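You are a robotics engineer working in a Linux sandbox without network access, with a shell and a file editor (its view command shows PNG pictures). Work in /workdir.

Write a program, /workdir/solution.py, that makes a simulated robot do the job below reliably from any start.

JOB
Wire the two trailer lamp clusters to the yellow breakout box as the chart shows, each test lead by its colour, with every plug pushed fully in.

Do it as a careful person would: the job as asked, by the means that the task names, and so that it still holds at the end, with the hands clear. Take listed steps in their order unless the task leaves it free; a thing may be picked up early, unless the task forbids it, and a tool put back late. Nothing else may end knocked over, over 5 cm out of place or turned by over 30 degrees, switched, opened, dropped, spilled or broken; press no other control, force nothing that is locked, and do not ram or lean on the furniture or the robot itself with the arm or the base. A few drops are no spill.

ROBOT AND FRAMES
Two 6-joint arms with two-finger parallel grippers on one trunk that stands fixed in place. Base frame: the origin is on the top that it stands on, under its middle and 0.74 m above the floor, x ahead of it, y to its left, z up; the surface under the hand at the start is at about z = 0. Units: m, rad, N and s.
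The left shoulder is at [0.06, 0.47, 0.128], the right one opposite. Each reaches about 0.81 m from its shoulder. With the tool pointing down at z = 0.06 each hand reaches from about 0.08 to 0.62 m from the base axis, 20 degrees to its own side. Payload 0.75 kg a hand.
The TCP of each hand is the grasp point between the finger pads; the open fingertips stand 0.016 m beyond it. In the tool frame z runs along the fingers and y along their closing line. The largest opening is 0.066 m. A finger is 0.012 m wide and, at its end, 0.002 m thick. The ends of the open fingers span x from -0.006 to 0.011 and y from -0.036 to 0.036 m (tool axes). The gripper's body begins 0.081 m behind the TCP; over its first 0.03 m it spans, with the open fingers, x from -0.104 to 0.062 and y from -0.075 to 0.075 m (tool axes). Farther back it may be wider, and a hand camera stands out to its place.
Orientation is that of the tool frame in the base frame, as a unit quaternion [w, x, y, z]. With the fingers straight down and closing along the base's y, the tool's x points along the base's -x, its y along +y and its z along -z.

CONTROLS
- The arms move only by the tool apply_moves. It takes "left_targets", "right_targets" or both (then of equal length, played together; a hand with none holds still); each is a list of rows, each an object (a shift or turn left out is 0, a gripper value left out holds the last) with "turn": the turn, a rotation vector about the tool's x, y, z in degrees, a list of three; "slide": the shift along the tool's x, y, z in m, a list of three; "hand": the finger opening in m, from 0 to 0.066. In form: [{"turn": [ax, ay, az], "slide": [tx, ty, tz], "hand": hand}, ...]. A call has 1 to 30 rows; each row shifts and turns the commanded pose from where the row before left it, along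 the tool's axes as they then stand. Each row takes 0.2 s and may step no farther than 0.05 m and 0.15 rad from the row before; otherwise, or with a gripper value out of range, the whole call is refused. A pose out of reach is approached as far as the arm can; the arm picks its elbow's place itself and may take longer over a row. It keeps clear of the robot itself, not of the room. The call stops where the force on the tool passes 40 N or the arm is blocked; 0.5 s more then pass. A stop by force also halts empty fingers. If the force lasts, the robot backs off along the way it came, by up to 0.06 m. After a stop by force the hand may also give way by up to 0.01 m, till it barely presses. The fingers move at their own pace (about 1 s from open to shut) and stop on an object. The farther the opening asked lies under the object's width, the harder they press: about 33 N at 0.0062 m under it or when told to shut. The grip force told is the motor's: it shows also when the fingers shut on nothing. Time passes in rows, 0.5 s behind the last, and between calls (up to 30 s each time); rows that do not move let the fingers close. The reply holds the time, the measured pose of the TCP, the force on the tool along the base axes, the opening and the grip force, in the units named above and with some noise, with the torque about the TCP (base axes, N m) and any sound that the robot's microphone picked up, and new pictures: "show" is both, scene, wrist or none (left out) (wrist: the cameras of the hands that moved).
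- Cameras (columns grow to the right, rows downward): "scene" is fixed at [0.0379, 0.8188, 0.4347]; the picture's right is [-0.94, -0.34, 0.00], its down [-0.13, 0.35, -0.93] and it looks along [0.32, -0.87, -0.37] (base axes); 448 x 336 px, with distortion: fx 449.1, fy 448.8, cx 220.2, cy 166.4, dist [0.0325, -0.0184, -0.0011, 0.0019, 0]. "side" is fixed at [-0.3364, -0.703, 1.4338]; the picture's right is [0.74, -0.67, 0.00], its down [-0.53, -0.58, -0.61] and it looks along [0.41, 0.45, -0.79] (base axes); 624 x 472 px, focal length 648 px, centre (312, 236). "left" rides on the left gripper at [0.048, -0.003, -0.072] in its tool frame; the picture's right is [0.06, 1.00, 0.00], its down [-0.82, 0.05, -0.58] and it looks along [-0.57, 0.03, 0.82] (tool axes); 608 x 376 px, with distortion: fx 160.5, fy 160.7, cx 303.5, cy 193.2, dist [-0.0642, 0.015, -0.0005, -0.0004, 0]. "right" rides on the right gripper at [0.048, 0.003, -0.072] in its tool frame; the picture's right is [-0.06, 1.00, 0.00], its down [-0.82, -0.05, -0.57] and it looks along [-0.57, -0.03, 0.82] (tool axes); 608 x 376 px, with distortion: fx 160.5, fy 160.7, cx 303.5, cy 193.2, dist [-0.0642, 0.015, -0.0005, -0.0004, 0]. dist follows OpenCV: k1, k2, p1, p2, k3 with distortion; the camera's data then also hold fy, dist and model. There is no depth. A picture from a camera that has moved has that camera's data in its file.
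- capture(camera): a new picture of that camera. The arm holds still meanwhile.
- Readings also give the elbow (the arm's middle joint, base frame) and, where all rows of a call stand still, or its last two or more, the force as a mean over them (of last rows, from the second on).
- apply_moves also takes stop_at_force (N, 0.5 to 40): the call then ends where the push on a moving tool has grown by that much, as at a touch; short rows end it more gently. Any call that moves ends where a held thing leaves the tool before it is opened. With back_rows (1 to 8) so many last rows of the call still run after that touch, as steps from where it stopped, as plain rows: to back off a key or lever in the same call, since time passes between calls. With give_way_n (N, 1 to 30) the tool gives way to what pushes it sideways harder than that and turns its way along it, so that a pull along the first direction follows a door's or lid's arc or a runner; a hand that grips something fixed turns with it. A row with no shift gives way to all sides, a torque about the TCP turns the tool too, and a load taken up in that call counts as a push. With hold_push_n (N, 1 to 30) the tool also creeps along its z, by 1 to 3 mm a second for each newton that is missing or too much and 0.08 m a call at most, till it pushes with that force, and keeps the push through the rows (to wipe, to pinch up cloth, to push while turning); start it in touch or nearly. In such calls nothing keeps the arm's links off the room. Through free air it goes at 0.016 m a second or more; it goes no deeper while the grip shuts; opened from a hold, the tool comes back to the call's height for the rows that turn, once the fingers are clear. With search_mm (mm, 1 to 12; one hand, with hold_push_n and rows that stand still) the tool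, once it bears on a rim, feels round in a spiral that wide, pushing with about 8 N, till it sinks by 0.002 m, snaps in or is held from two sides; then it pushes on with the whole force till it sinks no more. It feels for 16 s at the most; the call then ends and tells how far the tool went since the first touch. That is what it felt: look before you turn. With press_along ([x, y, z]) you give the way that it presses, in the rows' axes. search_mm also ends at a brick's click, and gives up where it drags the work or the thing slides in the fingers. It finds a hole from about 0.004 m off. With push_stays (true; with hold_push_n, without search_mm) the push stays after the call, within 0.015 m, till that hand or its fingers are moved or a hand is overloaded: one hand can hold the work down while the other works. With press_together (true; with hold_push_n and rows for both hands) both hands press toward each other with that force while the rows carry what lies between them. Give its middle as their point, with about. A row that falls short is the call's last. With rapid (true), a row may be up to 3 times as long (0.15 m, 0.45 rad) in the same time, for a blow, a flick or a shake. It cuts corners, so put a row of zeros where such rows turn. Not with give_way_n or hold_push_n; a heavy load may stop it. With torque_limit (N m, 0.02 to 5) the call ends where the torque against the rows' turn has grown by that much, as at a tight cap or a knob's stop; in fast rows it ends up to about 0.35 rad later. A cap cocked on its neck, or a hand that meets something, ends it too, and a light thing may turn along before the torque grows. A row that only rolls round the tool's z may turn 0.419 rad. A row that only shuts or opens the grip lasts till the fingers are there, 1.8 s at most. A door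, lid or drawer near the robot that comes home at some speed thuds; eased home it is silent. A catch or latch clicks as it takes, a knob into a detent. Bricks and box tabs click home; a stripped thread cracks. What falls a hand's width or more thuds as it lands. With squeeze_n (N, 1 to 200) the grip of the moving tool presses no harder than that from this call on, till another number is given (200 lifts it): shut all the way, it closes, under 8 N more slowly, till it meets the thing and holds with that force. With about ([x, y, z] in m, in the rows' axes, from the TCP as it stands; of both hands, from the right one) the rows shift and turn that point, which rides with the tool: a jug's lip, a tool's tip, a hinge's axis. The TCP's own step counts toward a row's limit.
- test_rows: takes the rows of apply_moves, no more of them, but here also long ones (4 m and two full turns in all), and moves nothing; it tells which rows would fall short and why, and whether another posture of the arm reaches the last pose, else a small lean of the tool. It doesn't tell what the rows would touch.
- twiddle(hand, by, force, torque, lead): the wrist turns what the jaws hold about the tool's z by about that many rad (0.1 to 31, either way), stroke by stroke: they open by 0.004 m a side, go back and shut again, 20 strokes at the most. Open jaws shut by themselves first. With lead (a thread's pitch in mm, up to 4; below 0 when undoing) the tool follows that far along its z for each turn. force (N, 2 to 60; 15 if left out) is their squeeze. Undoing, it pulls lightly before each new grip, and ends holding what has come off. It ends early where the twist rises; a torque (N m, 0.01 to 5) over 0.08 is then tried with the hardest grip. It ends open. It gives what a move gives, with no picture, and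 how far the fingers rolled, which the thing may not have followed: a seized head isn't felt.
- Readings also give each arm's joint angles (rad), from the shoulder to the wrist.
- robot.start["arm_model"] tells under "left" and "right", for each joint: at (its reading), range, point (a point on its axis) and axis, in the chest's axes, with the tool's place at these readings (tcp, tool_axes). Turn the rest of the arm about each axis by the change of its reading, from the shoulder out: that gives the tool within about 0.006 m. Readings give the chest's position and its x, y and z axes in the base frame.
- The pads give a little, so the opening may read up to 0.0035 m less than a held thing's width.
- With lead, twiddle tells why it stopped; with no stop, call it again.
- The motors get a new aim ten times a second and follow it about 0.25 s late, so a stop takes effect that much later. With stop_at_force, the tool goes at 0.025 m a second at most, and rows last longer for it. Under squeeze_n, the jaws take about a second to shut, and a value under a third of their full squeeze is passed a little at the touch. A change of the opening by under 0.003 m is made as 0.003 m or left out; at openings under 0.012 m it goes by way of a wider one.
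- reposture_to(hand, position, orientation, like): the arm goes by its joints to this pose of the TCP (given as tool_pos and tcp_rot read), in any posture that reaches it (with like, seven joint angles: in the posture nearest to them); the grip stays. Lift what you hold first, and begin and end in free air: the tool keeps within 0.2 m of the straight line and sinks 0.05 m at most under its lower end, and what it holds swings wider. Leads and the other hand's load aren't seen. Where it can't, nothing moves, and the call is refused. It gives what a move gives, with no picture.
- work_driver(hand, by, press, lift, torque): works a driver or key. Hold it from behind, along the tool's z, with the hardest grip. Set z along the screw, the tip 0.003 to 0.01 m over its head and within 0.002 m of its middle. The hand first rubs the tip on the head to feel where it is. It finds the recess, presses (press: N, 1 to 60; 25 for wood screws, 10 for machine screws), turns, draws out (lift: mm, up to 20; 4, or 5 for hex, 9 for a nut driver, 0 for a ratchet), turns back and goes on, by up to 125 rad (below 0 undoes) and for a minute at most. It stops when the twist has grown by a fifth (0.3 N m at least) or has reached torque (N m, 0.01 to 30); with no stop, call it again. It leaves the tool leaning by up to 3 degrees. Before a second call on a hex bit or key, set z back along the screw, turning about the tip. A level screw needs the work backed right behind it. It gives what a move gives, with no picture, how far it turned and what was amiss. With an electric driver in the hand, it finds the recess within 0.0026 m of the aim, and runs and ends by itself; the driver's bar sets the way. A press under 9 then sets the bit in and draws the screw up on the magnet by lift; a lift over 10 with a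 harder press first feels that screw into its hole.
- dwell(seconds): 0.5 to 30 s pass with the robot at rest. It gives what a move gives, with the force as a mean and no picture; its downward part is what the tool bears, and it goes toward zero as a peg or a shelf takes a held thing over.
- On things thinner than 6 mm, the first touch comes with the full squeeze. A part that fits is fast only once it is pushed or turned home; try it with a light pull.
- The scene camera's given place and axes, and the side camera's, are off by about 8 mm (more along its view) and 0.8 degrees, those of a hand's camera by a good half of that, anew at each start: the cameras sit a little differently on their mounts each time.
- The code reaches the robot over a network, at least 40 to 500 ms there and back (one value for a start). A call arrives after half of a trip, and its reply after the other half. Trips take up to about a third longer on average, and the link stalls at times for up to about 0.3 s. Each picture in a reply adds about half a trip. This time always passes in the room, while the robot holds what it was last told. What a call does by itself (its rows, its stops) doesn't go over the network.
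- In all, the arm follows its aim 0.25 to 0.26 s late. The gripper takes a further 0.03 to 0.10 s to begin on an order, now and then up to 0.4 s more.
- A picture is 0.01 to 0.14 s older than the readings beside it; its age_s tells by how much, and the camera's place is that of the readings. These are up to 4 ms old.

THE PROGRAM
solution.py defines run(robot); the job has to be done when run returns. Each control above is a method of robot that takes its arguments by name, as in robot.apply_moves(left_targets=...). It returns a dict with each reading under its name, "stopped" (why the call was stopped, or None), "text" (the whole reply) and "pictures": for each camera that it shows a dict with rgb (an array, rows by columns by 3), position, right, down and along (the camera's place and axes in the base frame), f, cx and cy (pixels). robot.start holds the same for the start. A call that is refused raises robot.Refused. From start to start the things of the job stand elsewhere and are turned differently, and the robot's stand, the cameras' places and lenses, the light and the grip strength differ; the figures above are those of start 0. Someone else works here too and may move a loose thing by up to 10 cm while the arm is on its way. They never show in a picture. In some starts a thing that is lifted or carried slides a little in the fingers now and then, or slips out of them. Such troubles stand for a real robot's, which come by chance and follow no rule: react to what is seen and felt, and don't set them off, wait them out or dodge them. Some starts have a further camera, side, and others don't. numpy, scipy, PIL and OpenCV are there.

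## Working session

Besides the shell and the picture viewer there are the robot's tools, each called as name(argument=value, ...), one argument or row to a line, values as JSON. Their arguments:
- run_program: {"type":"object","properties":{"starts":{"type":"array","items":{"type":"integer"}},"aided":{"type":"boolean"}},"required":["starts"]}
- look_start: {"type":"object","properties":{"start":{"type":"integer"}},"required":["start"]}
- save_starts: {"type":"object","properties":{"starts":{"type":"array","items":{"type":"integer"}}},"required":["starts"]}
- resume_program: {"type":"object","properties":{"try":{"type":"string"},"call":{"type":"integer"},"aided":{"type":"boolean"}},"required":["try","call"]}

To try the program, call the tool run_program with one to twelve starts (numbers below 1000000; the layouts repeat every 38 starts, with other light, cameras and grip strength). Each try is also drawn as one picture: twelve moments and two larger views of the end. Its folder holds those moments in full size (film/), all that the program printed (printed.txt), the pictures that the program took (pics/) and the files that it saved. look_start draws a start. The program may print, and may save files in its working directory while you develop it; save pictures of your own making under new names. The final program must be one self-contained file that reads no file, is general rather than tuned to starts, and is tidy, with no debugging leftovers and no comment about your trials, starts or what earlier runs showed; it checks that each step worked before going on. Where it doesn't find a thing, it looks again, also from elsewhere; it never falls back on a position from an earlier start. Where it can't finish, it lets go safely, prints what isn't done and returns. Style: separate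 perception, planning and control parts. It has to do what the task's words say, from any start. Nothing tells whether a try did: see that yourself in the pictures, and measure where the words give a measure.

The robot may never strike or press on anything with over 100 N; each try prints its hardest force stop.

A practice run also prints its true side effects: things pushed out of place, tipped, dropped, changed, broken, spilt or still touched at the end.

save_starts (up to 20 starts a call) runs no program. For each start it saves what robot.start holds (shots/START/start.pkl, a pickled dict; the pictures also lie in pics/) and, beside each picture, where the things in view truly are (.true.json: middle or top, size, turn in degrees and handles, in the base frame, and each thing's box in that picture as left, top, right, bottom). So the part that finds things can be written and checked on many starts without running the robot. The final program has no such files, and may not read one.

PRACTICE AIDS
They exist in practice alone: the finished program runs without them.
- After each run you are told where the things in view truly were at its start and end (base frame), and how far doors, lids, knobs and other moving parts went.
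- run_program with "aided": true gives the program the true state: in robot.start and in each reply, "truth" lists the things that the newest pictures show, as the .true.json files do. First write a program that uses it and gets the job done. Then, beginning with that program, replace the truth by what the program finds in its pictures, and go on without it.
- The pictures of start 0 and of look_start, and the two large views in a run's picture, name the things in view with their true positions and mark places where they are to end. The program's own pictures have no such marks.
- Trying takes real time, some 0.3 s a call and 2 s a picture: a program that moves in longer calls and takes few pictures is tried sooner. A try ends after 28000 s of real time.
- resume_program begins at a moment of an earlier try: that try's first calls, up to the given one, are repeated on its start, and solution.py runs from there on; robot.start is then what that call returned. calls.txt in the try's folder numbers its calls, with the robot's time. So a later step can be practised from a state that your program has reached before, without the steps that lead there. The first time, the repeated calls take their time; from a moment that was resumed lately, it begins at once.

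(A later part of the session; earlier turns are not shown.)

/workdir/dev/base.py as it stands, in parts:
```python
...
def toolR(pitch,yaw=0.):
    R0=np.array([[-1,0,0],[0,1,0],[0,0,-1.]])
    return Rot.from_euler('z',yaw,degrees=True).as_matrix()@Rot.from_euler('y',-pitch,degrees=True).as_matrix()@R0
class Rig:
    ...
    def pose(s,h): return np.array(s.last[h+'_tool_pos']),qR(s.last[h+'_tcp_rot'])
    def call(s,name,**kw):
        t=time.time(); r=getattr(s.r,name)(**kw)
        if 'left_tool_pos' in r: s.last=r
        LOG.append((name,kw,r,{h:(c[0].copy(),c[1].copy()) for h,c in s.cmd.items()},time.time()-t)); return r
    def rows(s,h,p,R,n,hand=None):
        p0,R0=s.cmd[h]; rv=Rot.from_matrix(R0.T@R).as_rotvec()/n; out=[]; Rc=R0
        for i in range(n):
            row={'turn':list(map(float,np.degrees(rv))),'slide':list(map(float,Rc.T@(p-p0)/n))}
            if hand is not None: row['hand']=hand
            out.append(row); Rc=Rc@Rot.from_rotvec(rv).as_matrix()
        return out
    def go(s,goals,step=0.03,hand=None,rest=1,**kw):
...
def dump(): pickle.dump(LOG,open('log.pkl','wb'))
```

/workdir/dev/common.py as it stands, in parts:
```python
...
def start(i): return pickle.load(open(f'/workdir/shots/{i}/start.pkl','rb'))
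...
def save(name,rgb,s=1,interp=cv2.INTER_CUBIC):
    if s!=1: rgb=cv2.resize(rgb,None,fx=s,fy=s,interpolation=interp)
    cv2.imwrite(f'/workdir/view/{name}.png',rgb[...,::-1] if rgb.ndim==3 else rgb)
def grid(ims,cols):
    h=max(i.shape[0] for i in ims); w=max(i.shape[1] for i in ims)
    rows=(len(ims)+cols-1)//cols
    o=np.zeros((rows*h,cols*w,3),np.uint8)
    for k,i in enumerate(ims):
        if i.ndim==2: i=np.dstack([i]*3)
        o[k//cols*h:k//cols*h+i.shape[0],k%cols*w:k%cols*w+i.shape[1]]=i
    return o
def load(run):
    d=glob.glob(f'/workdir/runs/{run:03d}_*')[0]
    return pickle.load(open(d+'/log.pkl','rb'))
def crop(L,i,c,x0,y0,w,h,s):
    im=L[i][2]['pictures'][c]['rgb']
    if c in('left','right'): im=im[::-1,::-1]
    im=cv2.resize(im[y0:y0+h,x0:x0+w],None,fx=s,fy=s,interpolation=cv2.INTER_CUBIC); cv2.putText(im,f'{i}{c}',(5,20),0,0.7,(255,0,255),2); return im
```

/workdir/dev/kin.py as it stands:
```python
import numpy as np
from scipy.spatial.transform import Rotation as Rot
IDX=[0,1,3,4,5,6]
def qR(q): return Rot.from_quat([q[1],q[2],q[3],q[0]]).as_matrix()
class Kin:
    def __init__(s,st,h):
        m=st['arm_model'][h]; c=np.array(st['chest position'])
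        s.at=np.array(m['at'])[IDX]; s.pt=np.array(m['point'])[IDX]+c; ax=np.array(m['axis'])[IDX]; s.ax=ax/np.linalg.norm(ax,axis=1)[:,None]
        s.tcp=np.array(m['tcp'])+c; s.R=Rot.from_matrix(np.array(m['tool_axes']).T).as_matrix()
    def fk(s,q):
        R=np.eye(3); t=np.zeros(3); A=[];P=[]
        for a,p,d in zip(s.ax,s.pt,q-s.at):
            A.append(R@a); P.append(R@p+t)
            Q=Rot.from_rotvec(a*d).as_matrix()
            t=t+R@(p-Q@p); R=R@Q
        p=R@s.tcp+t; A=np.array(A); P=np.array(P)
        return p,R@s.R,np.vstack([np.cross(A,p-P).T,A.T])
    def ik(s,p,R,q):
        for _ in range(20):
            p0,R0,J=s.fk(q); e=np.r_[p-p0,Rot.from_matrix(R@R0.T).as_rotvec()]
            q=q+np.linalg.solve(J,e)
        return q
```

```bash
cd /workdir/dev; cat > ctl.py <<'E'
BAND=np.array([4,10,8,4,5,5])*1e-3
STIFF=np.array([75,250,300,75,150,50.])
class Fine:
    def __init__(s,g,h,st):
        s.g=g; s.h=h; s.K=Kin(st,h); s.hi=BAND.copy(); s.lo=-BAND.copy(); s.read()
    def read(s):
        s.p,s.R=s.g.pose(s.h); s.q=s.K.ik(s.p,s.R,np.array(s.g.last[s.h+'_joint angles'])[IDX]); s.qc=s.K.ik(*s.g.cmd[s.h],s.q)
    def send(s,qc,n=1,rest=0,**kw):
        p,R,_=s.K.fk(qc); rows=s.g.rows(s.h,p,R,n)+[{}]*rest; s.g.cmd[s.h]=(p,R)
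        r=s.g.call('apply_moves',**{s.h+'_targets':rows},**kw); s.read(); return r
    def step(s,p,R,eps=0.0007,**kw):
        qt=s.K.ik(p,R,s.q); e=qt-s.q
        lag=np.where(e>eps,s.hi,np.where(e<-eps,s.lo,(s.hi+s.lo)/2))
        s.send(qt+lag,**kw); l=s.qc-s.q
        s.hi=np.where(e>eps,l,s.hi); s.lo=np.where(e<-eps,l,s.lo)
        print('  e',(e*1e3).round(1),'->',((qt-s.q)*1e3).round(1),'lag',(l*1e3).round(1),'err',((s.p-p)*1e3).round(1),s.g.last[s.h+'_force'],s.g.last['stopped'] or '')
        return np.linalg.norm(s.p-p)
E
cat > e6.py <<'E'
def run(robot):
    np.set_printoptions(suppress=True,linewidth=200)
    g=Rig(robot); h='right'; f=Fine(g,h,robot.start); rng=np.random.default_rng(0)
    try:
        for base in ([0.42,-0.15,0.05],[0.41,0.0,0.05]):
            R=toolR(20); g.go({h:(np.array(base)+[-0.02,0,0.02],R)}); f.read()
            for k in range(6):
                p=np.array(base)+rng.uniform(-1,1,3)*(0.004 if k<3 else 0.0015); print('target',k)
                for i in range(4):
                    if f.step(p,R)<0.0003: break
    finally: dump()
E
cat base.py kin.py ctl.py e6.py > ../solution.py
```

```text
(no output)
```

run_program(
  starts=[0],
)

```text
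start 0: the program ran to its end; ended at 44 s after 49 calls; force stops 0; side effects: none; picture: runs/008_start0/film.png
truly, at the start (base frame, m): yellow test lead middle [0.243, 0.127, 0.003]; yellow plug middle [0.369, 0.127, 0.007], turned -98.0 degrees; yellow plug middle [0.351, 0.086, 0.007], turned -97.0 degrees; blue test lead middle [0.259, -0.098, 0.003]; blue plug middle [0.38, -0.084, 0.007], turned -95.0 degrees; blue plug middle [0.375, -0.134, 0.007], turned -95.0 degrees; black test lead middle [0.286, 0.318, 0.003]; black plug middle [0.403, 0.349, 0.007], turned -87.0 degrees; black plug middle [0.405, 0.299, 0.007], turned -87.0 degrees; brown test lead middle [0.214, 0.238, 0.003]; brown plug middle [0.341, 0.246, 0.007], turned -87.0 degrees; brown plug middle [0.319, 0.197, 0.007], turned -94.0 degrees; red test lead middle [0.249, -0.199, 0.003]; red plug middle [0.369, -0.18, 0.007], turned -93.0 degrees; red plug middle [0.366, -0.23, 0.007], turned -93.0 degrees; green test lead middle [0.255, 0.07, 0.003]
truly, at the end (base frame, m): yellow test lead middle [0.243, 0.127, 0.003]; yellow plug middle [0.369, 0.127, 0.007], turned -98.0 degrees; yellow plug middle [0.351, 0.086, 0.007], turned -97.0 degrees; blue test lead middle [0.259, -0.098, 0.003]; blue plug middle [0.38, -0.084, 0.007], turned -95.0 degrees; blue plug middle [0.375, -0.134, 0.007], turned -95.0 degrees; black test lead middle [0.286, 0.318, 0.003]; black plug middle [0.403, 0.349, 0.007], turned -87.0 degrees; black plug middle [0.405, 0.299, 0.007], turned -87.0 degrees; brown test lead middle [0.214, 0.238, 0.003]; brown plug middle [0.341, 0.246, 0.007], turned -87.0 degrees; brown plug middle [0.319, 0.197, 0.007], turned -94.0 degrees; red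 test lead middle [0.249, -0.199, 0.003]; red plug middle [0.369, -0.18, 0.007], turned -93.0 degrees; red plug middle [0.366, -0.23, 0.007], turned -93.0 degrees; green test lead middle [0.255, 0.07, 0.003]
.3] 
target 2
  e [ -8.2  -2.5 -10.2   4.6  12.1 -15.4] -> [-1.6 -2.2  6.8  2.2 -8.1 -0.3] lag [ -2.8 -29.5   2.4   2.5  -6.2   0.9] err [-0.3  0.2  0.8] [1.1, 0.0, -6.1] 
  e [-1.6 -2.2  6.8  2.2 -8.1 -0.3] -> [ 0.3  0.1  6.  -4.7 -5.8  1.4] lag [ -2.6 -29.4  10.2  -2.2 -10.3   2.5] err [-0.3  0.5  1.6] [7.9, 13.6, -3.8] 
  e [ 0.3  0.1  6.  -4.7 -5.8  1.4] -> [ 0.5  0.2  3.7 -3.5 -0.9  0.2] lag [ -0.2  -9.9  13.9  -5.4 -11.2   1.4] err [0.1 0.7 1.1] [6.8, 10.6, 0.9] 
  e [ 0.5  0.2  3.7 -3.5 -0.9  0.2] -> [ 0.7  0.8 -6.7  2.3  4.  -3.5] lag [-0.  -9.3  7.1 -3.1 -7.2 -2.3] err [ 0.2 -1.1 -1.5] [7.5, 13.6, 1.5] 
target 3
  e [  1.3  11.  -13.7   1.8   1.1  -1.9] -> [  1.1   5.8 -13.2   4.5   6.1  -6.4] lag [  2.2  14.8 -10.8   2.3  -0.   -5.4] err [ 0.3 -2.1 -0.6] [-2.1, -3.6, 2.7] 
  e [  1.1   5.8 -13.2   4.5   6.1  -6.4] -> [ 0.1 -8.   3.2  0.7 -3.4  3.7] lag [ 2.3  6.9 -7.6  3.  -3.4 -1.7] err [-0.  -0.6 -3.7] [-11.8, -18.1, -1.3] 
  e [ 0.1 -8.   3.2  0.7 -3.4  3.7] -> [-0.5  6.2 -1.8 -2.6  1.2  0.7] lag [ -0.7 -23.1   5.4   0.4  -6.    2.1] err [-0.5  0.6  2.9] [13.2, 21.6, -0.6] 
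  e [-0.5  6.2 -1.8 -2.6  1.2  0.7] -> [ 0.6  0.9  3.4 -3.9  3.8  3.8] lag [ 0.5  7.8 -4.3 -7.   0.4  5.9] err [0.5 1.5 1.5] [-10.0, -18.6, -0.7] 
target 4
  e [ 1.2 -3.1 16.2 -5.  -4.4  7.3] -> [ 0.6 -5.1 12.9 -0.5 -2.3  4.3] lag [  2.9 -28.2  18.2  -7.6  -8.3  10.2] err [1.4 1.8 1.2] [10.9, 16.9, -3.6] 
  e [ 0.6 -5.1 12.9 -0.5 -2.3  4.3] -> [ 1.   2.8 -9.5  0.8  7.8 -7.6] lag [  1.2 -25.4   8.8  -2.7  -0.6   2.7] err [ 0.1 -0.9 -1.2] [12.5, 21.6, -2.3] 
  e [ 1.   2.8 -9.5  0.8  7.8 -7.6] -> [  0.8 -10.2  11.8  -3.6  -7.1   3.2] lag [ 3.7 -2.4  7.5 -3.2 -6.7  1.5] err [ 0.3  0.5 -2.5] [-10.5, -18.5, -0.6] 
  e [  0.8 -10.2  11.8  -3.6  -7.1   3.2] -> [ 0.3 -3.7  5.1  2.2 -4.5  0.6] lag [  4.  -29.1  13.8  -5.4  -5.    3.3] err [ 0.6 -0.3 -0.5] [12.3, 22.0, -2.0] 
target 5
  e [ 0.5 -2.4  0.8  2.5 -1.6 -0.2] -> [ 0.3  2.6 -3.   2.4 -2.8 -0. ] lag [  1.1 -26.5  10.8  -0.7  -7.8   2.4] err [ 0.  -1.3  0.6] [13.3, 22.2, -1.3] 
  e [ 0.3  2.6 -3.   2.4 -2.8 -0. ] -> [ 0.1  4.  -9.7  1.5  5.4 -4.1] lag [ 0.8  1.5 -2.2  0.7 -2.4 -1.7] err [-0.4 -1.  -0.6] [-7.5, -14.6, -1.7] 
  e [ 0.1  4.  -9.7  1.5  5.4 -4.1] -> [ 0.5 -1.   7.  -1.  -3.8  0.3] lag [  1.3   0.6   4.8  -0.2 -10.5   1.8] err [0.6 0.6 1.6] [-10.1, -18.2, -0.6] 
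  e [ 0.5 -1.   7.  -1.  -3.8  0.3] -> [ 0.4 -2.5  1.3  5.4 -2.9 -0.9] lag [  1.1 -29.1  12.1   0.   -5.3   1.6] err [ 0.8 -1.  -0.8] [12.9, 21.5, -2.6]
```

```bash
cd /workdir; head -36 runs/008_start0/printed.txt
```

```text
1 right t 2.2 cmd [ 0.4  -0.15  0.07] err mm [0.5 1.1 6.1] deg [ 0.7 -0.3  0. ] F [1.3, 1.9, 5.6] w 0.066 None real 1.2
target 0
  e [-38.9  84.9 -25.3  -9.5 -55.2 -19.3] -> [ 7.9  1.7 -3.8 -5.2 -1.   4.8] lag [  3.9  11.7 -11.8  -9.2  -6.   -0.2] err [ 1.  -3.5 -0.6] [-7.8, -9.0, 0.6] 
  e [ 7.9  1.7 -3.8 -5.2 -1.   4.8] -> [ 2.6 -3.7  3.1 -0.2  6.1  1.8] lag [ 6.6  7.9 -8.7 -9.4  0.1  6.8] err [ 1.9  0.6 -0.6] [-5.3, -6.5, 1.1] 
  e [ 2.6 -3.7  3.1 -0.2  6.1  1.8] -> [-0.5 -4.1 -3.1 -6.  -1.7  2.3] lag [  6.1 -14.1   4.9  -8.6   3.3   9.1] err [-2.  -0.7 -3.2] [9.9, 10.7, -4.9] 
  e [-0.5 -4.1 -3.1 -6.  -1.7  2.3] -> [-0.5 -1.7 -3.9  3.4  0.4 -7.4] lag [  4.5 -15.8 -12.6  -5.9   0.5   1.7] err [-0.7 -1.1 -1.8] [1.5, 0.0, -6.8] 
target 1
  e [ 14.7 -13.1 -11.7   5.5  23.    0.7] -> [-2.6  1.7 -0.4 -6.6  0.3  5.4] lag [  3.5 -14.1 -12.9  -2.6   3.6   7. ] err [-1.6  1.5  0.4] [0.0, 1.0, -7.9] 
  e [-2.6  1.7 -0.4 -6.6  0.3  5.4] -> [-2.6  2.   2.6 -3.1 -0.8  3.9] lag [ 1.3  9.9 -1.4 -9.   1.2 11. ] err [-0.6  1.8  1.6] [-3.6, -4.0, 1.4] 
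  e [-2.6  2.   2.6 -3.1 -0.8  3.9] -> [-3.1  1.1  0.3  1.5 -2.5 -7.4] lag [-1.8 11.   5.2 -7.6 -2.1  3.6] err [-0.9  0.7  0.6] [1.8, 2.3, 4.8] 
  e [-3.1  1.1  0.3  1.5 -2.5 -7.4] -> [ 0.2 -0.  -1.8 -3.  -0.2 -0.3] lag [-1.7 11.  -5.6 -5.6 -2.3 -0.5] err [-0.7 -0.3 -0.7] [-5.5, -5.9, 2.2] 
target 2
  e [ -8.9  12.3 -10.8  -1.9  -6.   -8.8] -> [ 1.2 -1.1  3.7 -0.8 -1.2  6.3] lag [-0.4  9.9 -9.2 -8.4 -3.5  5.7] err [0.9 0.3 0.6] [-8.1, -8.7, 0.5] 
  e [ 1.2 -1.1  3.7 -0.8 -1.2  6.3] -> [-0.1 -1.6  4.   3.4 -2.4  0.6] lag [  3.4 -15.7   9.2  -5.   -5.9   4.2] err [0.9 0.3 0.6] [7.4, 6.4, -3.4] 
  e [-0.1 -1.6  4.   3.4 -2.4  0.6] -> [-0.5 -1.5  2.7 -0.4 -3.6  0.4] lag [  0.9 -17.2  11.8  -6.   -9.5   5.3] err [-0.1  0.2 -0. ] [10.0, 11.8, -2.8] 
target 3
  e [-2.7  0.4  6.5 -1.5 -9.7  0.6] -> [-3.   0.  -5.3 -0.7  1.3  0.6] lag [-3.4 -3.6  6.6 -5.7 -8.2  5.5] err [-2.1  0.1 -1.6] [5.8, 5.9, 0.0] 
  e [-3.   0.  -5.3 -0.7  1.3  0.6] -> [ 2.9  2.5  1.3  0.7 -4.7 -0.4] lag [-0.5 -1.1 -7.9 -5.1 -1.1  4.6] err [ 1.  -1.4  1.5] [1.0, 1.5, -2.0] 
  e [ 2.9  2.5  1.3  0.7 -4.7 -0.4] -> [ 2.8  1.2 -1.4 -2.4  4.4  1.5] lag [ 6.2 11.1  5.2 -8.4 -3.8  6.4] err [ 0.8 -0.3  0.2] [1.5, 2.1, 3.8] 
  e [ 2.8  1.2 -1.4 -2.4  4.4  1.5] -> [-0.  -2.7  3.1 -4.7 -4.8  3.5] lag [  6.1   8.4  -4.8 -10.4  -5.9   7.7] err [-0.5  0.2 -0.7] [-9.4, -9.9, -0.3] 
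target 4
  e [ -3.3 -11.5   9.4  -3.2  -3.4  -1.1] -> [-2.4 -2.2  8.5 -0.5 -6.3 -0.4] lag [ -3.  -19.4  13.7 -10.9 -10.1   5.3] err [0.3 1.8 1.3] [9.5, 10.7, -3.8] 
  e [-2.4 -2.2  8.5 -0.5 -6.3 -0.4] -> [ 0.8  4.4 -8.5  1.7  4.4 -1.4] lag [ -2.1 -15.    5.2  -7.9  -5.7   5.2] err [-0.8 -1.5 -0.3] [9.5, 11.4, -2.7] 
  e [ 0.8  4.4 -8.5  1.7  4.4 -1.4] -> [-0.9  2.6 -6.5  1.5  8.9  0.4] lag [  5.2  11.  -11.3  -6.9   3.    5.8] err [-0.6  0.3 -0.4] [-8.1, -8.7, 0.4] 
  e [-0.9  2.6 -6.5  1.5  8.9  0.4] -> [ 2.   0.5 -2.9 -0.2  4.5 -0.9] lag [ -0.2  11.5 -14.2  -7.1   7.5   5.8] err [ 0.4 -0.6 -0.5] [-7.6, -8.4, -0.3] 
target 5
  e [ 9.3  2.7 -4.4 -2.1  6.   7.4] -> [-4.5  0.9  1.5  6.3 -5.4 -7.1] lag [  0.7  12.4 -12.7  -4.6   2.1   0.6] err [-0.8  0.6  1. ] [-8.4, -9.1, 0.4] 
  e [-4.5  0.9  1.5  6.3 -5.4 -7.1] -> [-1.2 -2.6 -2.5  1.4  6.1 -5.6] lag [-1.4  9.8  2.7 -5.7  0.5  0.1] err [-0.3  0.6 -1.7] [2.4, 1.3, 4.6] 
  e [-1.2 -2.6 -2.5  1.4  6.1 -5.6] -> [ 0.1 -2.4  7.8  0.5 -6.5  1.5] lag [ -1.3 -17.4  -4.9  -5.3  -4.4   1.6] err [1.1 0.6 1.1] [-0.6, -0.3, -7.2] 
  e [ 0.1 -2.4  7.8  0.5 -6.5  1.5] -> [ 0.4  2.9 -1.4  1.3  1.4 -2.4] lag [  0.1 -14.5   1.3  -3.6   1.9  -1.7] err [ 0.3 -0.2  1.1] [9.9, 10.9, -3.0] 
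25 right t 23.6 cmd [0.39 0.   0.07] err mm [-1.8 -1.2  2.5] deg [-0.3 -0.2  0.3] F [-9.2, -16.8, -1.2] w 0.066 None real 1.2
target 0
  e [-33.2  68.2 -37.    5.4 -41.4 -17.2] -> [  3.4   4.3 -11.9   5.9  -5.7  -4.7] lag [  2.1  14.1 -16.8   0.7  -3.8  -3.1] err [ 0.7 -5.  -1.2] [-9.1, -15.8, 0.3] 
  e [  3.4   4.3 -11.9   5.9  -5.7  -4.7] -> [ 2.8 -4.9  7.7  1.   0.7  0.7] lag [ 3.4  9.2 -9.   1.7 -3.1 -2.4] err [ 2.3  0.4 -0.2] [-10.3, -16.7, 0.1] 
  e [ 2.8 -4.9  7.7  1.   0.7  0.7] -> [ 1.4 -6.7  0.6 -1.9  3.4  2.5] lag [  4.8 -21.2   1.9  -0.2  -1.1   0.8] err [ 0.4 -0.1 -3.7] [13.2, 21.0, -1.4] 
  e [ 1.4 -6.7  0.6 -1.9  3.4  2.5] -> [-1.4 -3.4 -2.6  1.3  1.5 -0.9] lag [  3.5 -24.6  -6.2  -3.2   0.4  -0.1] err [-0.8 -0.2 -2.7] [3.4, 3.7, -6.0] 
```

```bash
cd /workdir/dev; cat > stiff.py <<'E'
from common import *
from kin import *
np.set_printoptions(precision=2,suppress=True,linewidth=220)
st=start(0); h='right'; K=Kin(st,h)
for run in (8,5):
    L=load(run); A=[];T=[]
    for i,e in enumerate(L[1:]):
        r=e[2]
        if e[0]!='apply_moves': continue
        q0=np.array(r[h+'_joint angles'])[IDX]
        qc=K.ik(*e[3][h],q0); J=K.fk(q0)[2]
        A.append(qc-q0); T.append(-J.T@np.r_[r[h+'_force'],r[h+'_torque']])
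    A=np.array(A);T=np.array(T)
    for j in range(6):
        c=np.polyfit(T[:,j],A[:,j],1); print(run,j,'K',1/c[0],'bias mrad',c[1]*1e3,'res mrad',np.std(A[:,j]-np.polyval(c,T[:,j]))*1e3,'tau range',T[:,j].min(),T[:,j].max())
    if run==8: print(np.c_[A*1e3,T])
E
python stiff.py
```

```text
8 0 K 3512.7442566913764 bias mrad 1.1104835082683913 res mrad 2.608920423215177 tau range -1.859564577726207 1.7528746368445807
8 1 K 551.7159127050763 bias mrad -4.805197084533122 res mrad 15.237892490805471 tau range -3.8756095764708314 2.46023333321327
8 2 K 570.5679222395552 bias mrad 0.07997519298582081 res mrad 6.074370884673842 tau range -5.515154503650016 5.764133827204364
8 3 K -4528.6899867050815 bias mrad -4.250482273163891 res mrad 3.9210440835332934 tau range -0.41075295100347786 0.4680731997733509
8 4 K -3232.4646446657334 bias mrad -3.5612103421649484 res mrad 4.369054383231249 tau range -3.985037757190172 4.830999935906535
8 5 K 105.34367990487962 bias mrad 2.9251866373136184 res mrad 3.715092470461036 tau range -0.09521955999422993 0.09155125412799373
[[  0.84  11.21   2.9   -5.81  -1.71   4.09  -0.14   2.46   2.24   0.18   0.39  -0.03]
 [  3.88  12.22 -12.28  -9.37  -5.73  -0.71   0.94  -0.9   -4.02  -0.32  -2.5   -0.1 ]
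 [  6.88   8.88  -7.07 -11.54  -1.75   9.29   0.77  -0.41  -2.71  -0.16  -1.85  -0.04]
 [  6.52 -12.78   3.72  -8.06   5.27   8.05  -0.79  -0.86   3.67   0.23   2.88   0.03]
 [  4.88 -15.87 -10.96  -5.74  -0.67   3.38   0.56  -3.33  -1.91  -0.21  -0.26  -0.05]
 [  3.24 -14.94 -12.65  -3.34   2.17   6.1   -0.5   -3.5   -1.98  -0.34   0.14   0.09]
 [  1.04   8.76  -1.13  -9.28   0.89  11.48   0.26   0.29  -1.32  -0.17  -0.95  -0.04]
 [ -1.59  10.73   4.77  -7.37  -0.7    4.43  -0.1    2.27   2.21   0.14   0.48  -0.08]
 [ -0.68  10.81  -3.97  -5.93  -3.23   0.2    0.29   0.53  -1.9   -0.04  -1.38   0.03]
 [ -1.63  10.09 -10.07  -9.73  -4.22   5.4    0.61  -0.87  -3.96  -0.37  -2.45  -0.04]
 [  3.5  -14.96   8.07  -7.53  -7.44   4.49   0.02  -0.64   2.4    0.17   1.96  -0.04]
 [  1.48 -16.52  10.06  -5.8   -7.82   5.89  -1.01  -0.42   3.97   0.28   2.59   0.08]
 [ -2.56  -2.62   4.59  -6.33  -6.49   6.09  -0.25   0.8    2.89   0.2    1.7   -0.05]
 [  0.44  -2.62  -5.47  -6.17  -4.34   6.09  -0.2   -1.    -0.21  -0.01   0.09   0.05]
 [  5.23  10.9    4.31  -7.34  -4.19   6.09  -0.25   1.79   1.78   0.25   0.39   0.05]
 [  6.03   9.08  -4.14 -10.99  -5.08   8.31   0.45  -1.    -4.4   -0.28  -2.38   0.05]
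 [ -3.91 -18.02  11.28  -9.24  -8.35   3.19  -0.81  -0.66   3.62   0.06   2.7   -0.05]
 [ -2.36 -14.27   5.78  -8.47  -5.65   3.98  -0.97  -0.34   3.9    0.08   2.55  -0.06]
 [  4.76  11.54 -10.71  -7.21   1.53   4.8    0.5   -0.65  -3.75  -0.19  -2.18   0.05]
 [ -0.52  12.11 -15.2   -5.71   8.44   4.19   0.51  -0.77  -3.61  -0.28  -1.91   0.02]
 [  0.19  12.83 -12.56  -4.67   4.43   0.52   0.53  -0.53  -3.75  -0.41  -2.11  -0.07]
 [ -1.18  10.72   1.82  -3.83   0.25  -1.43   0.38   2.17   2.03   0.38   0.36  -0.01]
 [ -0.39 -16.67  -4.09  -7.46  -5.02   2.94  -0.15  -3.26  -2.19  -0.3   -0.12   0.01]
 [  0.68 -14.04   2.31  -5.67   0.39   1.44  -0.63  -0.55   3.71   0.11   2.47  -0.06]
 [ -3.29   9.5   -7.52   3.55  -3.11   2.57   1.08  -1.5   -4.8   -0.14  -3.54   0.06]
 [  1.46  14.37 -16.53   1.15  -4.85  -3.11   1.41  -1.58  -4.79  -0.3   -3.84  -0.07]
 [  3.43   9.65  -8.44   2.09  -5.54  -1.86   1.06  -1.67  -5.03  -0.18  -3.98   0.02]
 [  5.19 -20.91  -1.36  -0.93   0.83  -0.5   -1.11   1.1    5.65   0.47   4.58   0.07]
 [  2.57 -23.61  -6.25  -3.18  -0.8    0.04   0.31  -2.99  -0.63  -0.23   0.86  -0.05]
 [  2.27 -26.31  -5.04   2.58  -5.28  -4.7    0.24  -3.88  -1.62  -0.19   0.48   0.02]
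 [  0.94 -26.82   5.88   0.1   -6.79   1.54  -1.05   0.23   3.85   0.18   3.37   0.02]
 [ -1.06  -6.75   9.33  -5.42  -5.38   5.56  -0.49   1.69   3.85   0.34   2.67  -0.  ]
 [ -0.22   9.48   4.2   -1.48   1.72   3.48  -0.11   2.1    1.73   0.17   0.61   0.02]
 [ -2.69 -29.32   1.4    1.37  -5.18   2.08   0.42  -3.3   -1.65  -0.11   0.14   0.04]
 [ -2.33 -29.56  10.01  -1.46 -11.67  -0.04  -1.03  -1.26   2.4   -0.02   2.79   0.04]
 [ -0.21  -8.22  12.05  -5.88 -11.44   0.12  -0.45   1.22   3.16   0.17   2.27  -0.01]
 [ -0.21  -8.22   7.71  -2.39  -6.36  -1.94  -1.15   1.78   4.07   0.08   2.83  -0.04]
 [  2.23  15.16 -12.74   2.36   0.84  -5.54   0.39   1.03  -0.37  -0.02  -0.98  -0.06]
 [  3.31   8.91  -9.97   2.84  -2.01  -2.92   0.74  -2.23  -5.52  -0.39  -3.99   0.  ]
 [ -1.05 -23.28   6.03  -1.41  -7.23   3.96  -1.25   1.28   5.75   0.21   4.67  -0.02]
 [ -1.05   7.96  -3.76  -7.59  -1.39   5.66   1.75  -1.75  -5.13  -0.13  -3.91  -0.04]
 [  1.92 -28.09  19.08  -7.61  -9.22  11.96  -0.88  -0.33   3.98   0.01   4.05  -0.01]
 [ -0.23 -26.15   8.97  -2.17  -0.5    0.26  -1.6    0.4    5.24  -0.02   4.55  -0.03]
 [  2.48  -2.17   7.43  -1.17  -7.78   2.3    1.46  -1.83  -5.23  -0.08  -3.94   0.02]
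 [  3.31 -31.35  16.49  -6.16  -8.73   4.69  -1.86   0.63   5.38  -0.08   4.67  -0.02]
 [  0.58 -26.75  12.31  -1.43  -8.34   3.64  -1.48   1.03   5.76   0.09   4.82  -0.01]
 [  0.58  -0.06   0.95  -0.99  -4.1    0.64   1.46  -2.05  -4.4   -0.04  -3.02   0.06]
 [  0.58  -2.1    8.26  -0.54 -14.     2.76   1.57  -1.73  -5.09  -0.08  -3.88  -0.  ]
 [  0.58 -28.18  11.32  -1.62  -4.68   1.79  -1.47   0.46   5.36   0.06   4.83  -0.03]]
5 0 K 80.73884666836753 bias mrad -6.983721252460091 res mrad 6.388625593617507 tau range -4.96773437532074 0.5157222897832209
5 1 K -201.53487015470904 bias mrad 0.6499008250833489 res mrad 7.125243553166624 tau range -1.8259031732568474 1.460949375706361
5 2 K 395.74049537090787 bias mrad -2.5336225429267807 res mrad 2.091665630193376 tau range -10.399063704717138 3.7489454207789534
5 3 K 69.0778658717572 bias mrad -1.2510667383822498 res mrad 4.182061583410986 tau range -2.361774341153278 0.03056869060250615
5 4 K 509.46294487623095 bias mrad -1.4329316085826658 res mrad 8.002181371493494 tau range -6.374500961765154 3.0541297150488105
5 5 K 41.9063273954931 bias mrad -7.923375647486726 res mrad 6.09323998571389 tau range -0.24452723081878106 0.08031644177728173
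```

```bash
cd /workdir/dev; cat > e7.py <<'E'
STIFF=np.array([75,250,300,75,150,50.])
import sys
def run(robot):
    np.set_printoptions(suppress=True,linewidth=200,precision=1)
    g=Rig(robot); h='right'
    K=Kin(pickle.load(open('/workdir/shots/0/start.pkl','rb')),h)
    RE=Rot.from_rotvec([1.7,0.4,-4.2],degrees=True).as_matrix()
    R0=RE.T@toolR(20,-3); g.cmd[h]=(np.array([0.4269,-0.1498,0.0483]),R0)
    def tr(): print('   ',[(t['centre'],t['yaw'],t['tilt']) for t in g.last.get('truth',[]) if t['name']=='blue plug' and t['centre'][2]>0.01],[l for l in g.last['text'].split('\n') if not l.startswith(('left','right','chest','time'))])
    T=np.array(TARGET); d=np.array([1,-0.05,0]); dr=np.array([1,-0.05,-0.2])
    try:
        g.go({h:(T-dr*0.025,R0)},rest=0)
        for s in (0.017,0.011,0.007,0.004,0.002,0.0):
            t=T-dr*s; p=g.pose(h)[0]
            g.go({h:(g.cmd[h][0]+t-p,R0)},rest=0,**({'show':'wrist'} if s<0.005 else {})); print('   miss',(g.pose(h)[0]-t)*1e3); tr()
        p,R=g.pose(h); lag=g.cmd[h][0]-p
        J=K.fk(np.array(g.last[h+'_joint angles'])[IDX])[2]; C=J@np.diag(1/STIFF)@J.T@np.r_[d,np.cross(d*0.025+[0,0,-0.01],d)]
        print('C',C*1e3)
        for F in (1.5,3,5,7,9,12,15,18,21,24):
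            s=(g.pose(h)[0]-p)@d
            g.go({h:(p+lag+d*s+C[:3]*F,Rot.from_rotvec(C[3:]*F).as_matrix()@R0)},rest=0,show='wrist'); print('   F',F,'moved',(g.pose(h)[0]-p)*1e3); tr()
            if g.last['stopped']: break
        g.call('capture',camera='left')
        s=(g.pose(h)[0]-p)@d
        g.go({h:(p+d*s,R0)},rest=0,show='wrist'); tr()
        g.go({h:g.cmd[h]},hand=0.024,show='wrist'); tr()
        g.go({h:(g.cmd[h][0]+[-0.03,0,0.03],g.cmd[h][1])},show='wrist'); tr()
        g.call('capture',camera='left')
    finally: dump()
E
(cat base.py kin.py; echo 'TARGET=[0.440,-0.1508,0.0500]'; cat e7.py) > ../solution.py
```

```text
(no output)
```

resume_program(
  try="004_start0",
  call=25,
  aided=true,
)

```text
start 0: the program ran to its end; ended at 43 s after 22 calls; force stops 0; side effects: none; picture: runs/009_start0/film.png
truly, at the start (base frame, m): yellow test lead middle [0.243, 0.127, 0.003]; yellow plug middle [0.369, 0.127, 0.007], turned -98.0 degrees; yellow plug middle [0.351, 0.086, 0.007], turned -97.0 degrees; blue test lead middle [0.259, -0.098, 0.003]; blue plug middle [0.38, -0.084, 0.007], turned -95.0 degrees; blue plug middle [0.375, -0.134, 0.007], turned -95.0 degrees; black test lead middle [0.286, 0.318, 0.003]; black plug middle [0.403, 0.349, 0.007], turned -87.0 degrees; black plug middle [0.405, 0.299, 0.007], turned -87.0 degrees; brown test lead middle [0.214, 0.238, 0.003]; brown plug middle [0.341, 0.246, 0.007], turned -87.0 degrees; brown plug middle [0.319, 0.197, 0.007], turned -94.0 degrees; red test lead middle [0.249, -0.199, 0.003]; red plug middle [0.369, -0.18, 0.007], turned -93.0 degrees; red plug middle [0.366, -0.23, 0.007], turned -93.0 degrees; green test lead middle [0.255, 0.07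, 0.003]
truly, at the end (base frame, m): yellow test lead middle [0.243, 0.127, 0.003]; yellow plug middle [0.369, 0.127, 0.007], turned -98.0 degrees; yellow plug middle [0.351, 0.086, 0.007], turned -97.0 degrees; blue test lead middle [0.318, -0.151, 0.011]; blue plug middle [0.38, -0.084, 0.007], turned -95.0 degrees; blue plug middle [0.467, -0.16, 0.036], turned -92.0 degrees; black test lead middle [0.286, 0.318, 0.003]; black plug middle [0.403, 0.349, 0.007], turned -87.0 degrees; black plug middle [0.405, 0.299, 0.007], turned -87.0 degrees; brown test lead middle [0.214, 0.238, 0.003]; brown plug middle [0.341, 0.246, 0.007], turned -87.0 degrees; brown plug middle [0.319, 0.197, 0.007], turned -94.0 degrees; red test lead middle [0.249, -0.199, 0.003]; red plug middle [0.369, -0.18, 0.007], turned -93.0 degrees; red plug middle [0.366, -0.23, 0.007], turned -93.0 degrees; green test lead middle [0.255, 0.07, 0.003]
 -0.2  0. ] err mm [-3.9  0.6  1.7] deg [0.1 0.4 0.6] F [-8.9, -5.6, 1.3] w 0.0117 None real 2.0
   F 1.5 moved [ 1.  -0.9 -0.6]
    [([0.441, -0.157, 0.036], -92.0, 90)] []
9 right t 31.5 cmd [ 0.4 -0.2  0. ] err mm [-7.3  3.4  1.1] deg [0.1 0.5 0.9] F [-8.8, -6.8, 0.8] w 0.0117 None real 1.7
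   F 3 moved [ 1.5 -0.5 -0.6]
    [([0.441, -0.156, 0.036], -92.0, 90)] []
10 right t 32.4 cmd [ 0.5 -0.2  0. ] err mm [-9.7  7.4  0.5] deg [0.1 0.6 1.3] F [-11.9, -7.5, -0.2] w 0.0117 None real 1.9
   F 5 moved [ 3.4  0.4 -0.3]
    [([0.443, -0.155, 0.036], -92.0, 90)] []
11 right t 33.3 cmd [ 0.5 -0.2  0. ] err mm [-13.5  10.7  -0.3] deg [-0.1  0.9  1.4] F [-11.1, -5.6, 1.1] w 0.0117 None real 2.2
   F 7 moved [ 5.2  0.5 -0.2]
    [([0.445, -0.155, 0.036], -92.0, 90)] []
12 right t 34.2 cmd [ 0.5 -0.2  0.1] err mm [-16.5  13.7  -1.4] deg [0.4 0.9 1.8] F [-14.6, -7.7, 0.2] w 0.0117 None real 2.3
   F 9 moved [ 7.8  0.3 -0.4]
    [([0.448, -0.156, 0.036], -92.0, 90)] []
13 right t 35.1 cmd [ 0.5 -0.2  0.1] err mm [-23.2  18.5  -2.6] deg [0.1 1.5 2.3] F [-21.2, -10.0, 0.7] w 0.0117 None real 2.1
   F 12 moved [ 9.3  0.3 -0.2]
    [([0.449, -0.156, 0.036], -92.0, 90)] []
14 right t 35.9 cmd [ 0.5 -0.2  0.1] err mm [-29.4  23.1  -3.7] deg [0.  2.  2.6] F [-27.1, -11.0, 2.2] w 0.0117 None real 1.9
   F 15 moved [10.3  0.2  0. ]
    [([0.45, -0.156, 0.036], -93.0, 89)] []
15 right t 36.8 cmd [ 0.5 -0.2  0.1] err mm [-35.7  28.   -5. ] deg [0.1 2.6 2.6] F [-33.2, -13.3, 2.4] w 0.0117 None real 2.0
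   F 18 moved [10.7  0.4  0.1]
    [([0.451, -0.155, 0.036], -93.0, 89)] []
16 right t 37.6 cmd [ 0.5 -0.2  0.1] err mm [-35.8  31.3  -6.4] deg [0.2 2.6 3.3] F [-24.5, -8.3, -1.2] w 0.0117 None real 2.5
   F 21 moved [16.6 -0.9  0. ]
    [([0.457, -0.157, 0.036], -93.0, 90)] []
17 right t 38.6 cmd [ 0.5 -0.2  0.1] err mm [-35.6  33.2  -7.5] deg [-0.3  2.5  5. ] F [-26.9, -5.7, -1.0] w 0.0117 None real 2.9
   F 24 moved [28.4 -4.   0.3]
    [([0.468, -0.16, 0.036], -92.0, 90)] []
19 right t 39.8 cmd [ 0.5 -0.2  0. ] err mm [-1.  -2.6 -0.4] deg [-0.1  0.1  0.2] F [-8.2, -8.1, -4.0] w 0.0117 None real 2.3
    [([0.467, -0.16, 0.036], -92.0, 90)] []
20 right t 41.1 cmd [ 0.5 -0.2  0. ] err mm [-1.7 -3.3 -0.4] deg [-0.1  0.3 -0.1] F [-8.1, -7.2, -1.2] w 0.0238 None real 1.9
    [([0.467, -0.16, 0.036], -92.0, 90)] []
21 right t 42.4 cmd [ 0.4 -0.2  0.1] err mm [ 0.1  0.1 -5.7] deg [-0.5  0.6 -0.2] F [11.1, 10.9, -2.9] w 0.0238 None real 1.4
    [([0.467, -0.16, 0.036], -92.0, 90)] []
```

```bash
cd /workdir; head -26 runs/009_start0/printed.txt | cut -c1-200; cd dev; python -c "
from common import *
L=load(9)
ims=[]
for i in [5,6,7,9,11,13,15,17,19,20]:
    ims.append(crop(L,i,'right',265,120,70,110,4.5))
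a=grid(ims,5)
b=np.hstack([crop(L,21,'right',200,100,200,150,3.5),crop(L,22,'left',200,100,250,150,3.5)])
save('b',np.vstack([a,b[:,:a.shape[1]]]))
"
```

```text
1 right t 24.8 cmd [ 0.4 -0.1  0.1] err mm [ 0.8  1.3 -6.7] deg [-0.1  0.4  0.1] F [10.5, 10.3, -4.3] w 0.0117 None real 1.4
2 right t 25.6 cmd [ 0.4 -0.2  0.1] err mm [ -3.3  -2.1 -10. ] deg [-0.7  0.9 -0. ] F [-0.2, -0.2, -7.6] w 0.0117 None real 1.4
   miss [-4.1 -3.3 -3.3]
    [([0.42, -0.157, 0.037], -92.0, 89)] []
3 right t 26.4 cmd [ 0.4 -0.1  0.1] err mm [-2.1 -1.5  0.9] deg [ 0.2  0.1 -0.1] F [-7.8, -8.5, -0.4] w 0.0117 None real 1.5
   miss [ 1.2  0.6 10.9]
    [([0.431, -0.153, 0.051], -92.0, 90)] []
4 right t 27.2 cmd [ 0.4 -0.1  0.1] err mm [-1.4  0.2  3.6] deg [ 0.3  0.1 -0. ] F [-4.3, -3.5, 3.3] w 0.0117 None real 1.5
   miss [0.7 1.7 2.7]
    [([0.435, -0.152, 0.042], -92.0, 90)] []
5 right t 28.0 cmd [ 0.4 -0.2  0. ] err mm [-0.6  0.9  4.2] deg [ 0.6 -0.1 -0.2] F [-2.5, -2.6, 4.1] w 0.0117 None real 1.9
   miss [0.8 0.7 0.6]
    [([0.438, -0.153, 0.039], -92.0, 90)] []
6 right t 28.9 cmd [ 0.4 -0.2  0. ] err mm [-0.9  1.   3.9] deg [ 0.5 -0.1 -0.1] F [-3.7, -4.0, 2.2] w 0.0117 None real 1.8
   miss [-0.3  0.1 -0.3]
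    [([0.439, -0.154, 0.038], -92.0, 90)] []
7 right t 29.8 cmd [ 0.4 -0.2  0. ] err mm [-2.1 -0.8  3. ] deg [ 0.3  0.1 -0.2] F [-7.5, -7.1, 1.0] w 0.0117 None real 1.7
   miss [-1.2 -1.8 -0.9]
    [([0.44, -0.156, 0.037], -92.0, 90)] []
C [ 1.9 -1.5  0.4  0.1 -2.1 -3.5]
8 right t 30.6 cmd [ 0.4 -0.2  0. ] err mm [-3.9  0.6  1.7] deg [0.1 0.4 0.6] F [-8.9, -5.6, 1.3] w 0.0117 None real 2.0
   F 1.5 moved [ 1.  -0.9 -0.6]
    [([0.441, -0.157, 0.036], -92.0, 90)] []
9 right t 31.5 cmd [ 0.4 -0.2  0. ] err mm [-7.3  3.4  1.1] deg [0.1 0.5 0.9] F [-8.8, -6.8, 0.8] w 0.0117 None real 1.7
   F 3 moved [ 1.5 -0.5 -0.6]
    [([0.441, -0.156, 0.036], -92.0, 90)] []
```

View /workdir/view/b.png

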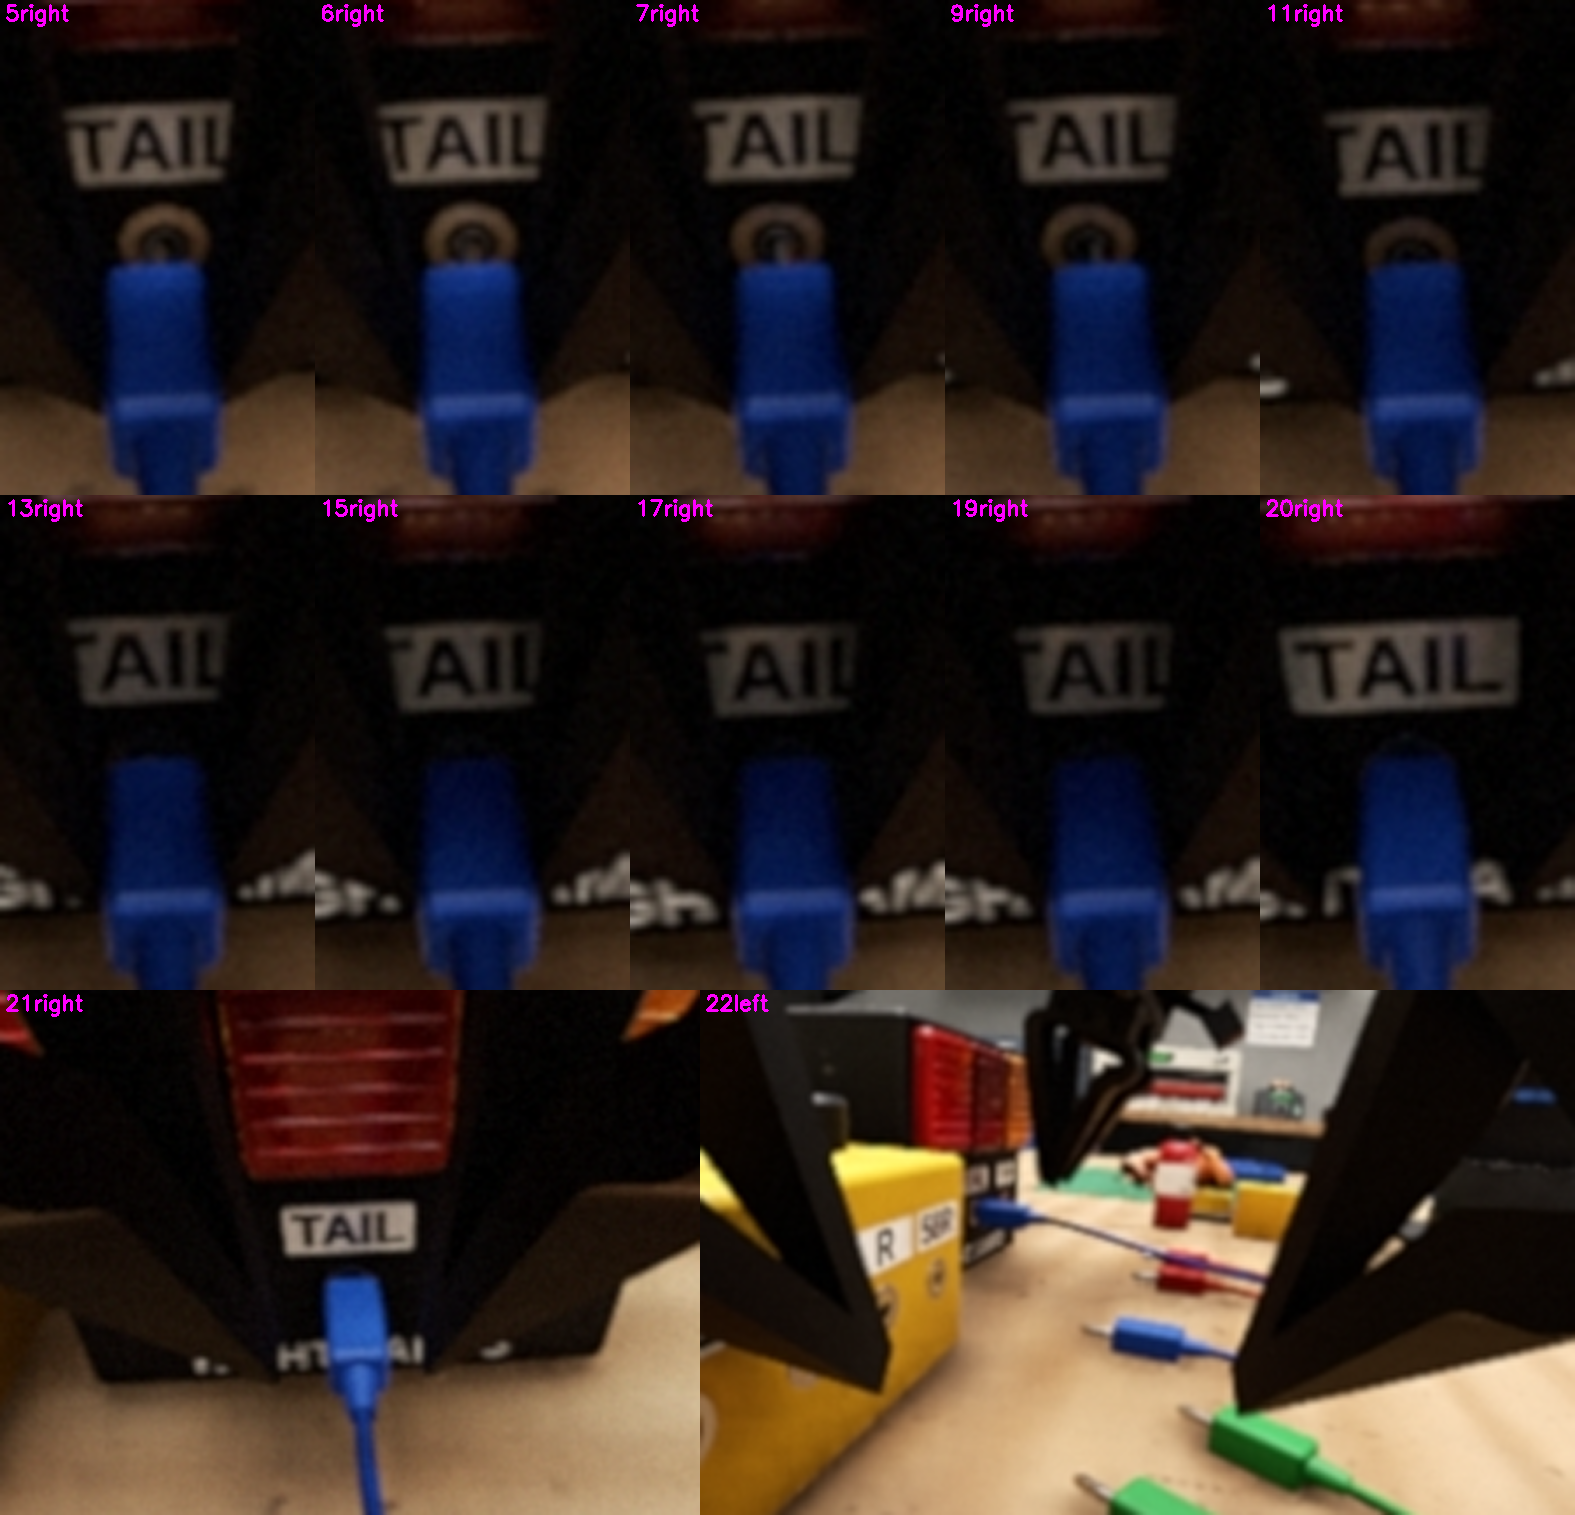

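```bash
cd /workdir/dev; cat > e8.py <<'E'
def run(robot):
    g=Rig(robot); h='right'
    try:
        g.go({'left':([0.33,0.2,0.12],toolR(20)),h:([0.41,-0.16,0.09],toolR(20))},hand=0.066,show='wrist')
        g.go({h:([0.42,-0.20,0.07],toolR(10,50))},show='wrist')
        g.go({h:([0.44,-0.19,0.05],toolR(10,75))},show='wrist')
        g.go({h:([0.435,-0.16,0.075],toolR(10,75))},show='wrist')
        g.go({h:([0.40,-0.2,0.06],toolR(10,85))},show='wrist')
        g.go({h:([0.37,-0.07,0.04],toolR(0,85))},show='wrist')
        g.go({h:([0.37,-0.05,0.035],toolR(-15,85))},show='wrist')
        g.go({h:([0.40,-0.08,0.035],toolR(0,0))},show='wrist')
    finally: dump()
E
(cat base.py e8.py) > ../solution.py
```

```text
(no output)
```

resume_program(
  try="009_start0",
  call=47,
  aided=true,
)

```text
start 0: the program ran to its end; ended at 59 s after 8 calls; force stops 1, the hardest at 42 N; side effects: breakout box is still touched; picture: runs/010_start0/film.png
truly, at the start (base frame, m): yellow test lead middle [0.243, 0.127, 0.003]; yellow plug middle [0.369, 0.127, 0.007], turned -98.0 degrees; yellow plug middle [0.351, 0.086, 0.007], turned -97.0 degrees; blue test lead middle [0.259, -0.098, 0.003]; blue plug middle [0.38, -0.084, 0.007], turned -95.0 degrees; blue plug middle [0.375, -0.134, 0.007], turned -95.0 degrees; black test lead middle [0.286, 0.318, 0.003]; black plug middle [0.403, 0.349, 0.007], turned -87.0 degrees; black plug middle [0.405, 0.299, 0.007], turned -87.0 degrees; brown test lead middle [0.214, 0.238, 0.003]; brown plug middle [0.341, 0.246, 0.007], turned -87.0 degrees; brown plug middle [0.319, 0.197, 0.007], turned -94.0 degrees; red test lead middle [0.249, -0.199, 0.003]; red plug middle [0.369, -0.18, 0.007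], turned -93.0 degrees; red plug middle [0.366, -0.23, 0.007], turned -93.0 degrees; green test lead middle [0.255, 0.07, 0.003]
truly, at the end (base frame, m): yellow test lead middle [0.243, 0.127, 0.003]; yellow plug middle [0.369, 0.127, 0.007], turned -98.0 degrees; yellow plug middle [0.351, 0.086, 0.007], turned -97.0 degrees; blue test lead middle [0.326, -0.161, 0.011]; blue plug middle [0.382, -0.082, 0.007], turned -83.0 degrees; blue plug middle [0.474, -0.159, 0.036], turned -90.0 degrees; black test lead middle [0.286, 0.318, 0.003]; black plug middle [0.403, 0.349, 0.007], turned -87.0 degrees; black plug middle [0.405, 0.299, 0.007], turned -87.0 degrees; brown test lead middle [0.214, 0.238, 0.003]; brown plug middle [0.341, 0.246, 0.007], turned -87.0 degrees; brown plug middle [0.319, 0.197, 0.007], turned -94.0 degrees; red test lead middle [0.249, -0.199, 0.003]; red plug middle [0.369, -0.18, 0.007], turned -93.0 degrees; red plug middle [0.366, -0.23, 0.007], turned -93.0 degrees; green test lead middle [0.255, 0.07, 0.003]
1 left t 45.8 cmd [0.33 0.2  0.12] err mm [-0.8  0.4 -5.8] deg [ 0.7  0.5 -0.6] F [2.1, -1.1, -7.6] w 0.066 None real 2.9
1 right t 45.8 cmd [ 0.41 -0.16  0.09] err mm [1.9 0.9 0.4] deg [ 0.  -0.1  0. ] F [10.3, 10.3, -2.8] w 0.066 None real 2.9
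2 right t 48.3 cmd [ 0.42 -0.2   0.07] err mm [-2.2  0.3  7.5] deg [ 0.9 -0.8  0.2] F [-10.5, -6.8, -2.0] w 0.066 None real 2.1
3 right t 49.7 cmd [ 0.44 -0.19  0.05] err mm [-11.9 -14.3  20.8] deg [  0.6   1.6 -20.9] F [9.3, 6.3, 0.7] w 0.0658 stopped in row 4 (right hand): the force on the tool passed its limit at 42 N (the readings are from after the stop); the commanded pose is now the measured one real 3.1
4 right t 50.9 cmd [ 0.435 -0.16   0.075] err mm [  4.7 -38.2  18.6] deg [ -0.2   2.3 -25.7] F [-19.8, -19.3, -5.0] w 0.066 None real 2.6
5 right t 52.2 cmd [ 0.4  -0.2   0.06] err mm [-12.6  -0.7  21.2] deg [  0.5   1.1 -19.6] F [11.2, 8.6, -0.2] w 0.066 None real 2.6
6 right t 54.1 cmd [ 0.37 -0.07  0.04] err mm [32.6  0.5 29.1] deg [  0.9   0.7 -19.7] F [-12.6, -12.9, -2.2] w 0.066 None real 1.8
7 right t 55.5 cmd [ 0.37  -0.05   0.035] err mm [43.8 -4.5 31.2] deg [  2.   -0.  -20.8] F [-9.7, -14.1, 1.4] w 0.066 None real 1.8
8 right t 59.0 cmd [ 0.4   -0.08   0.035] err mm [16.   0.  17.3] deg [  1.3   1.5 -16.8] F [6.1, 12.3, -2.3] w 0.066 None real 3.1
```

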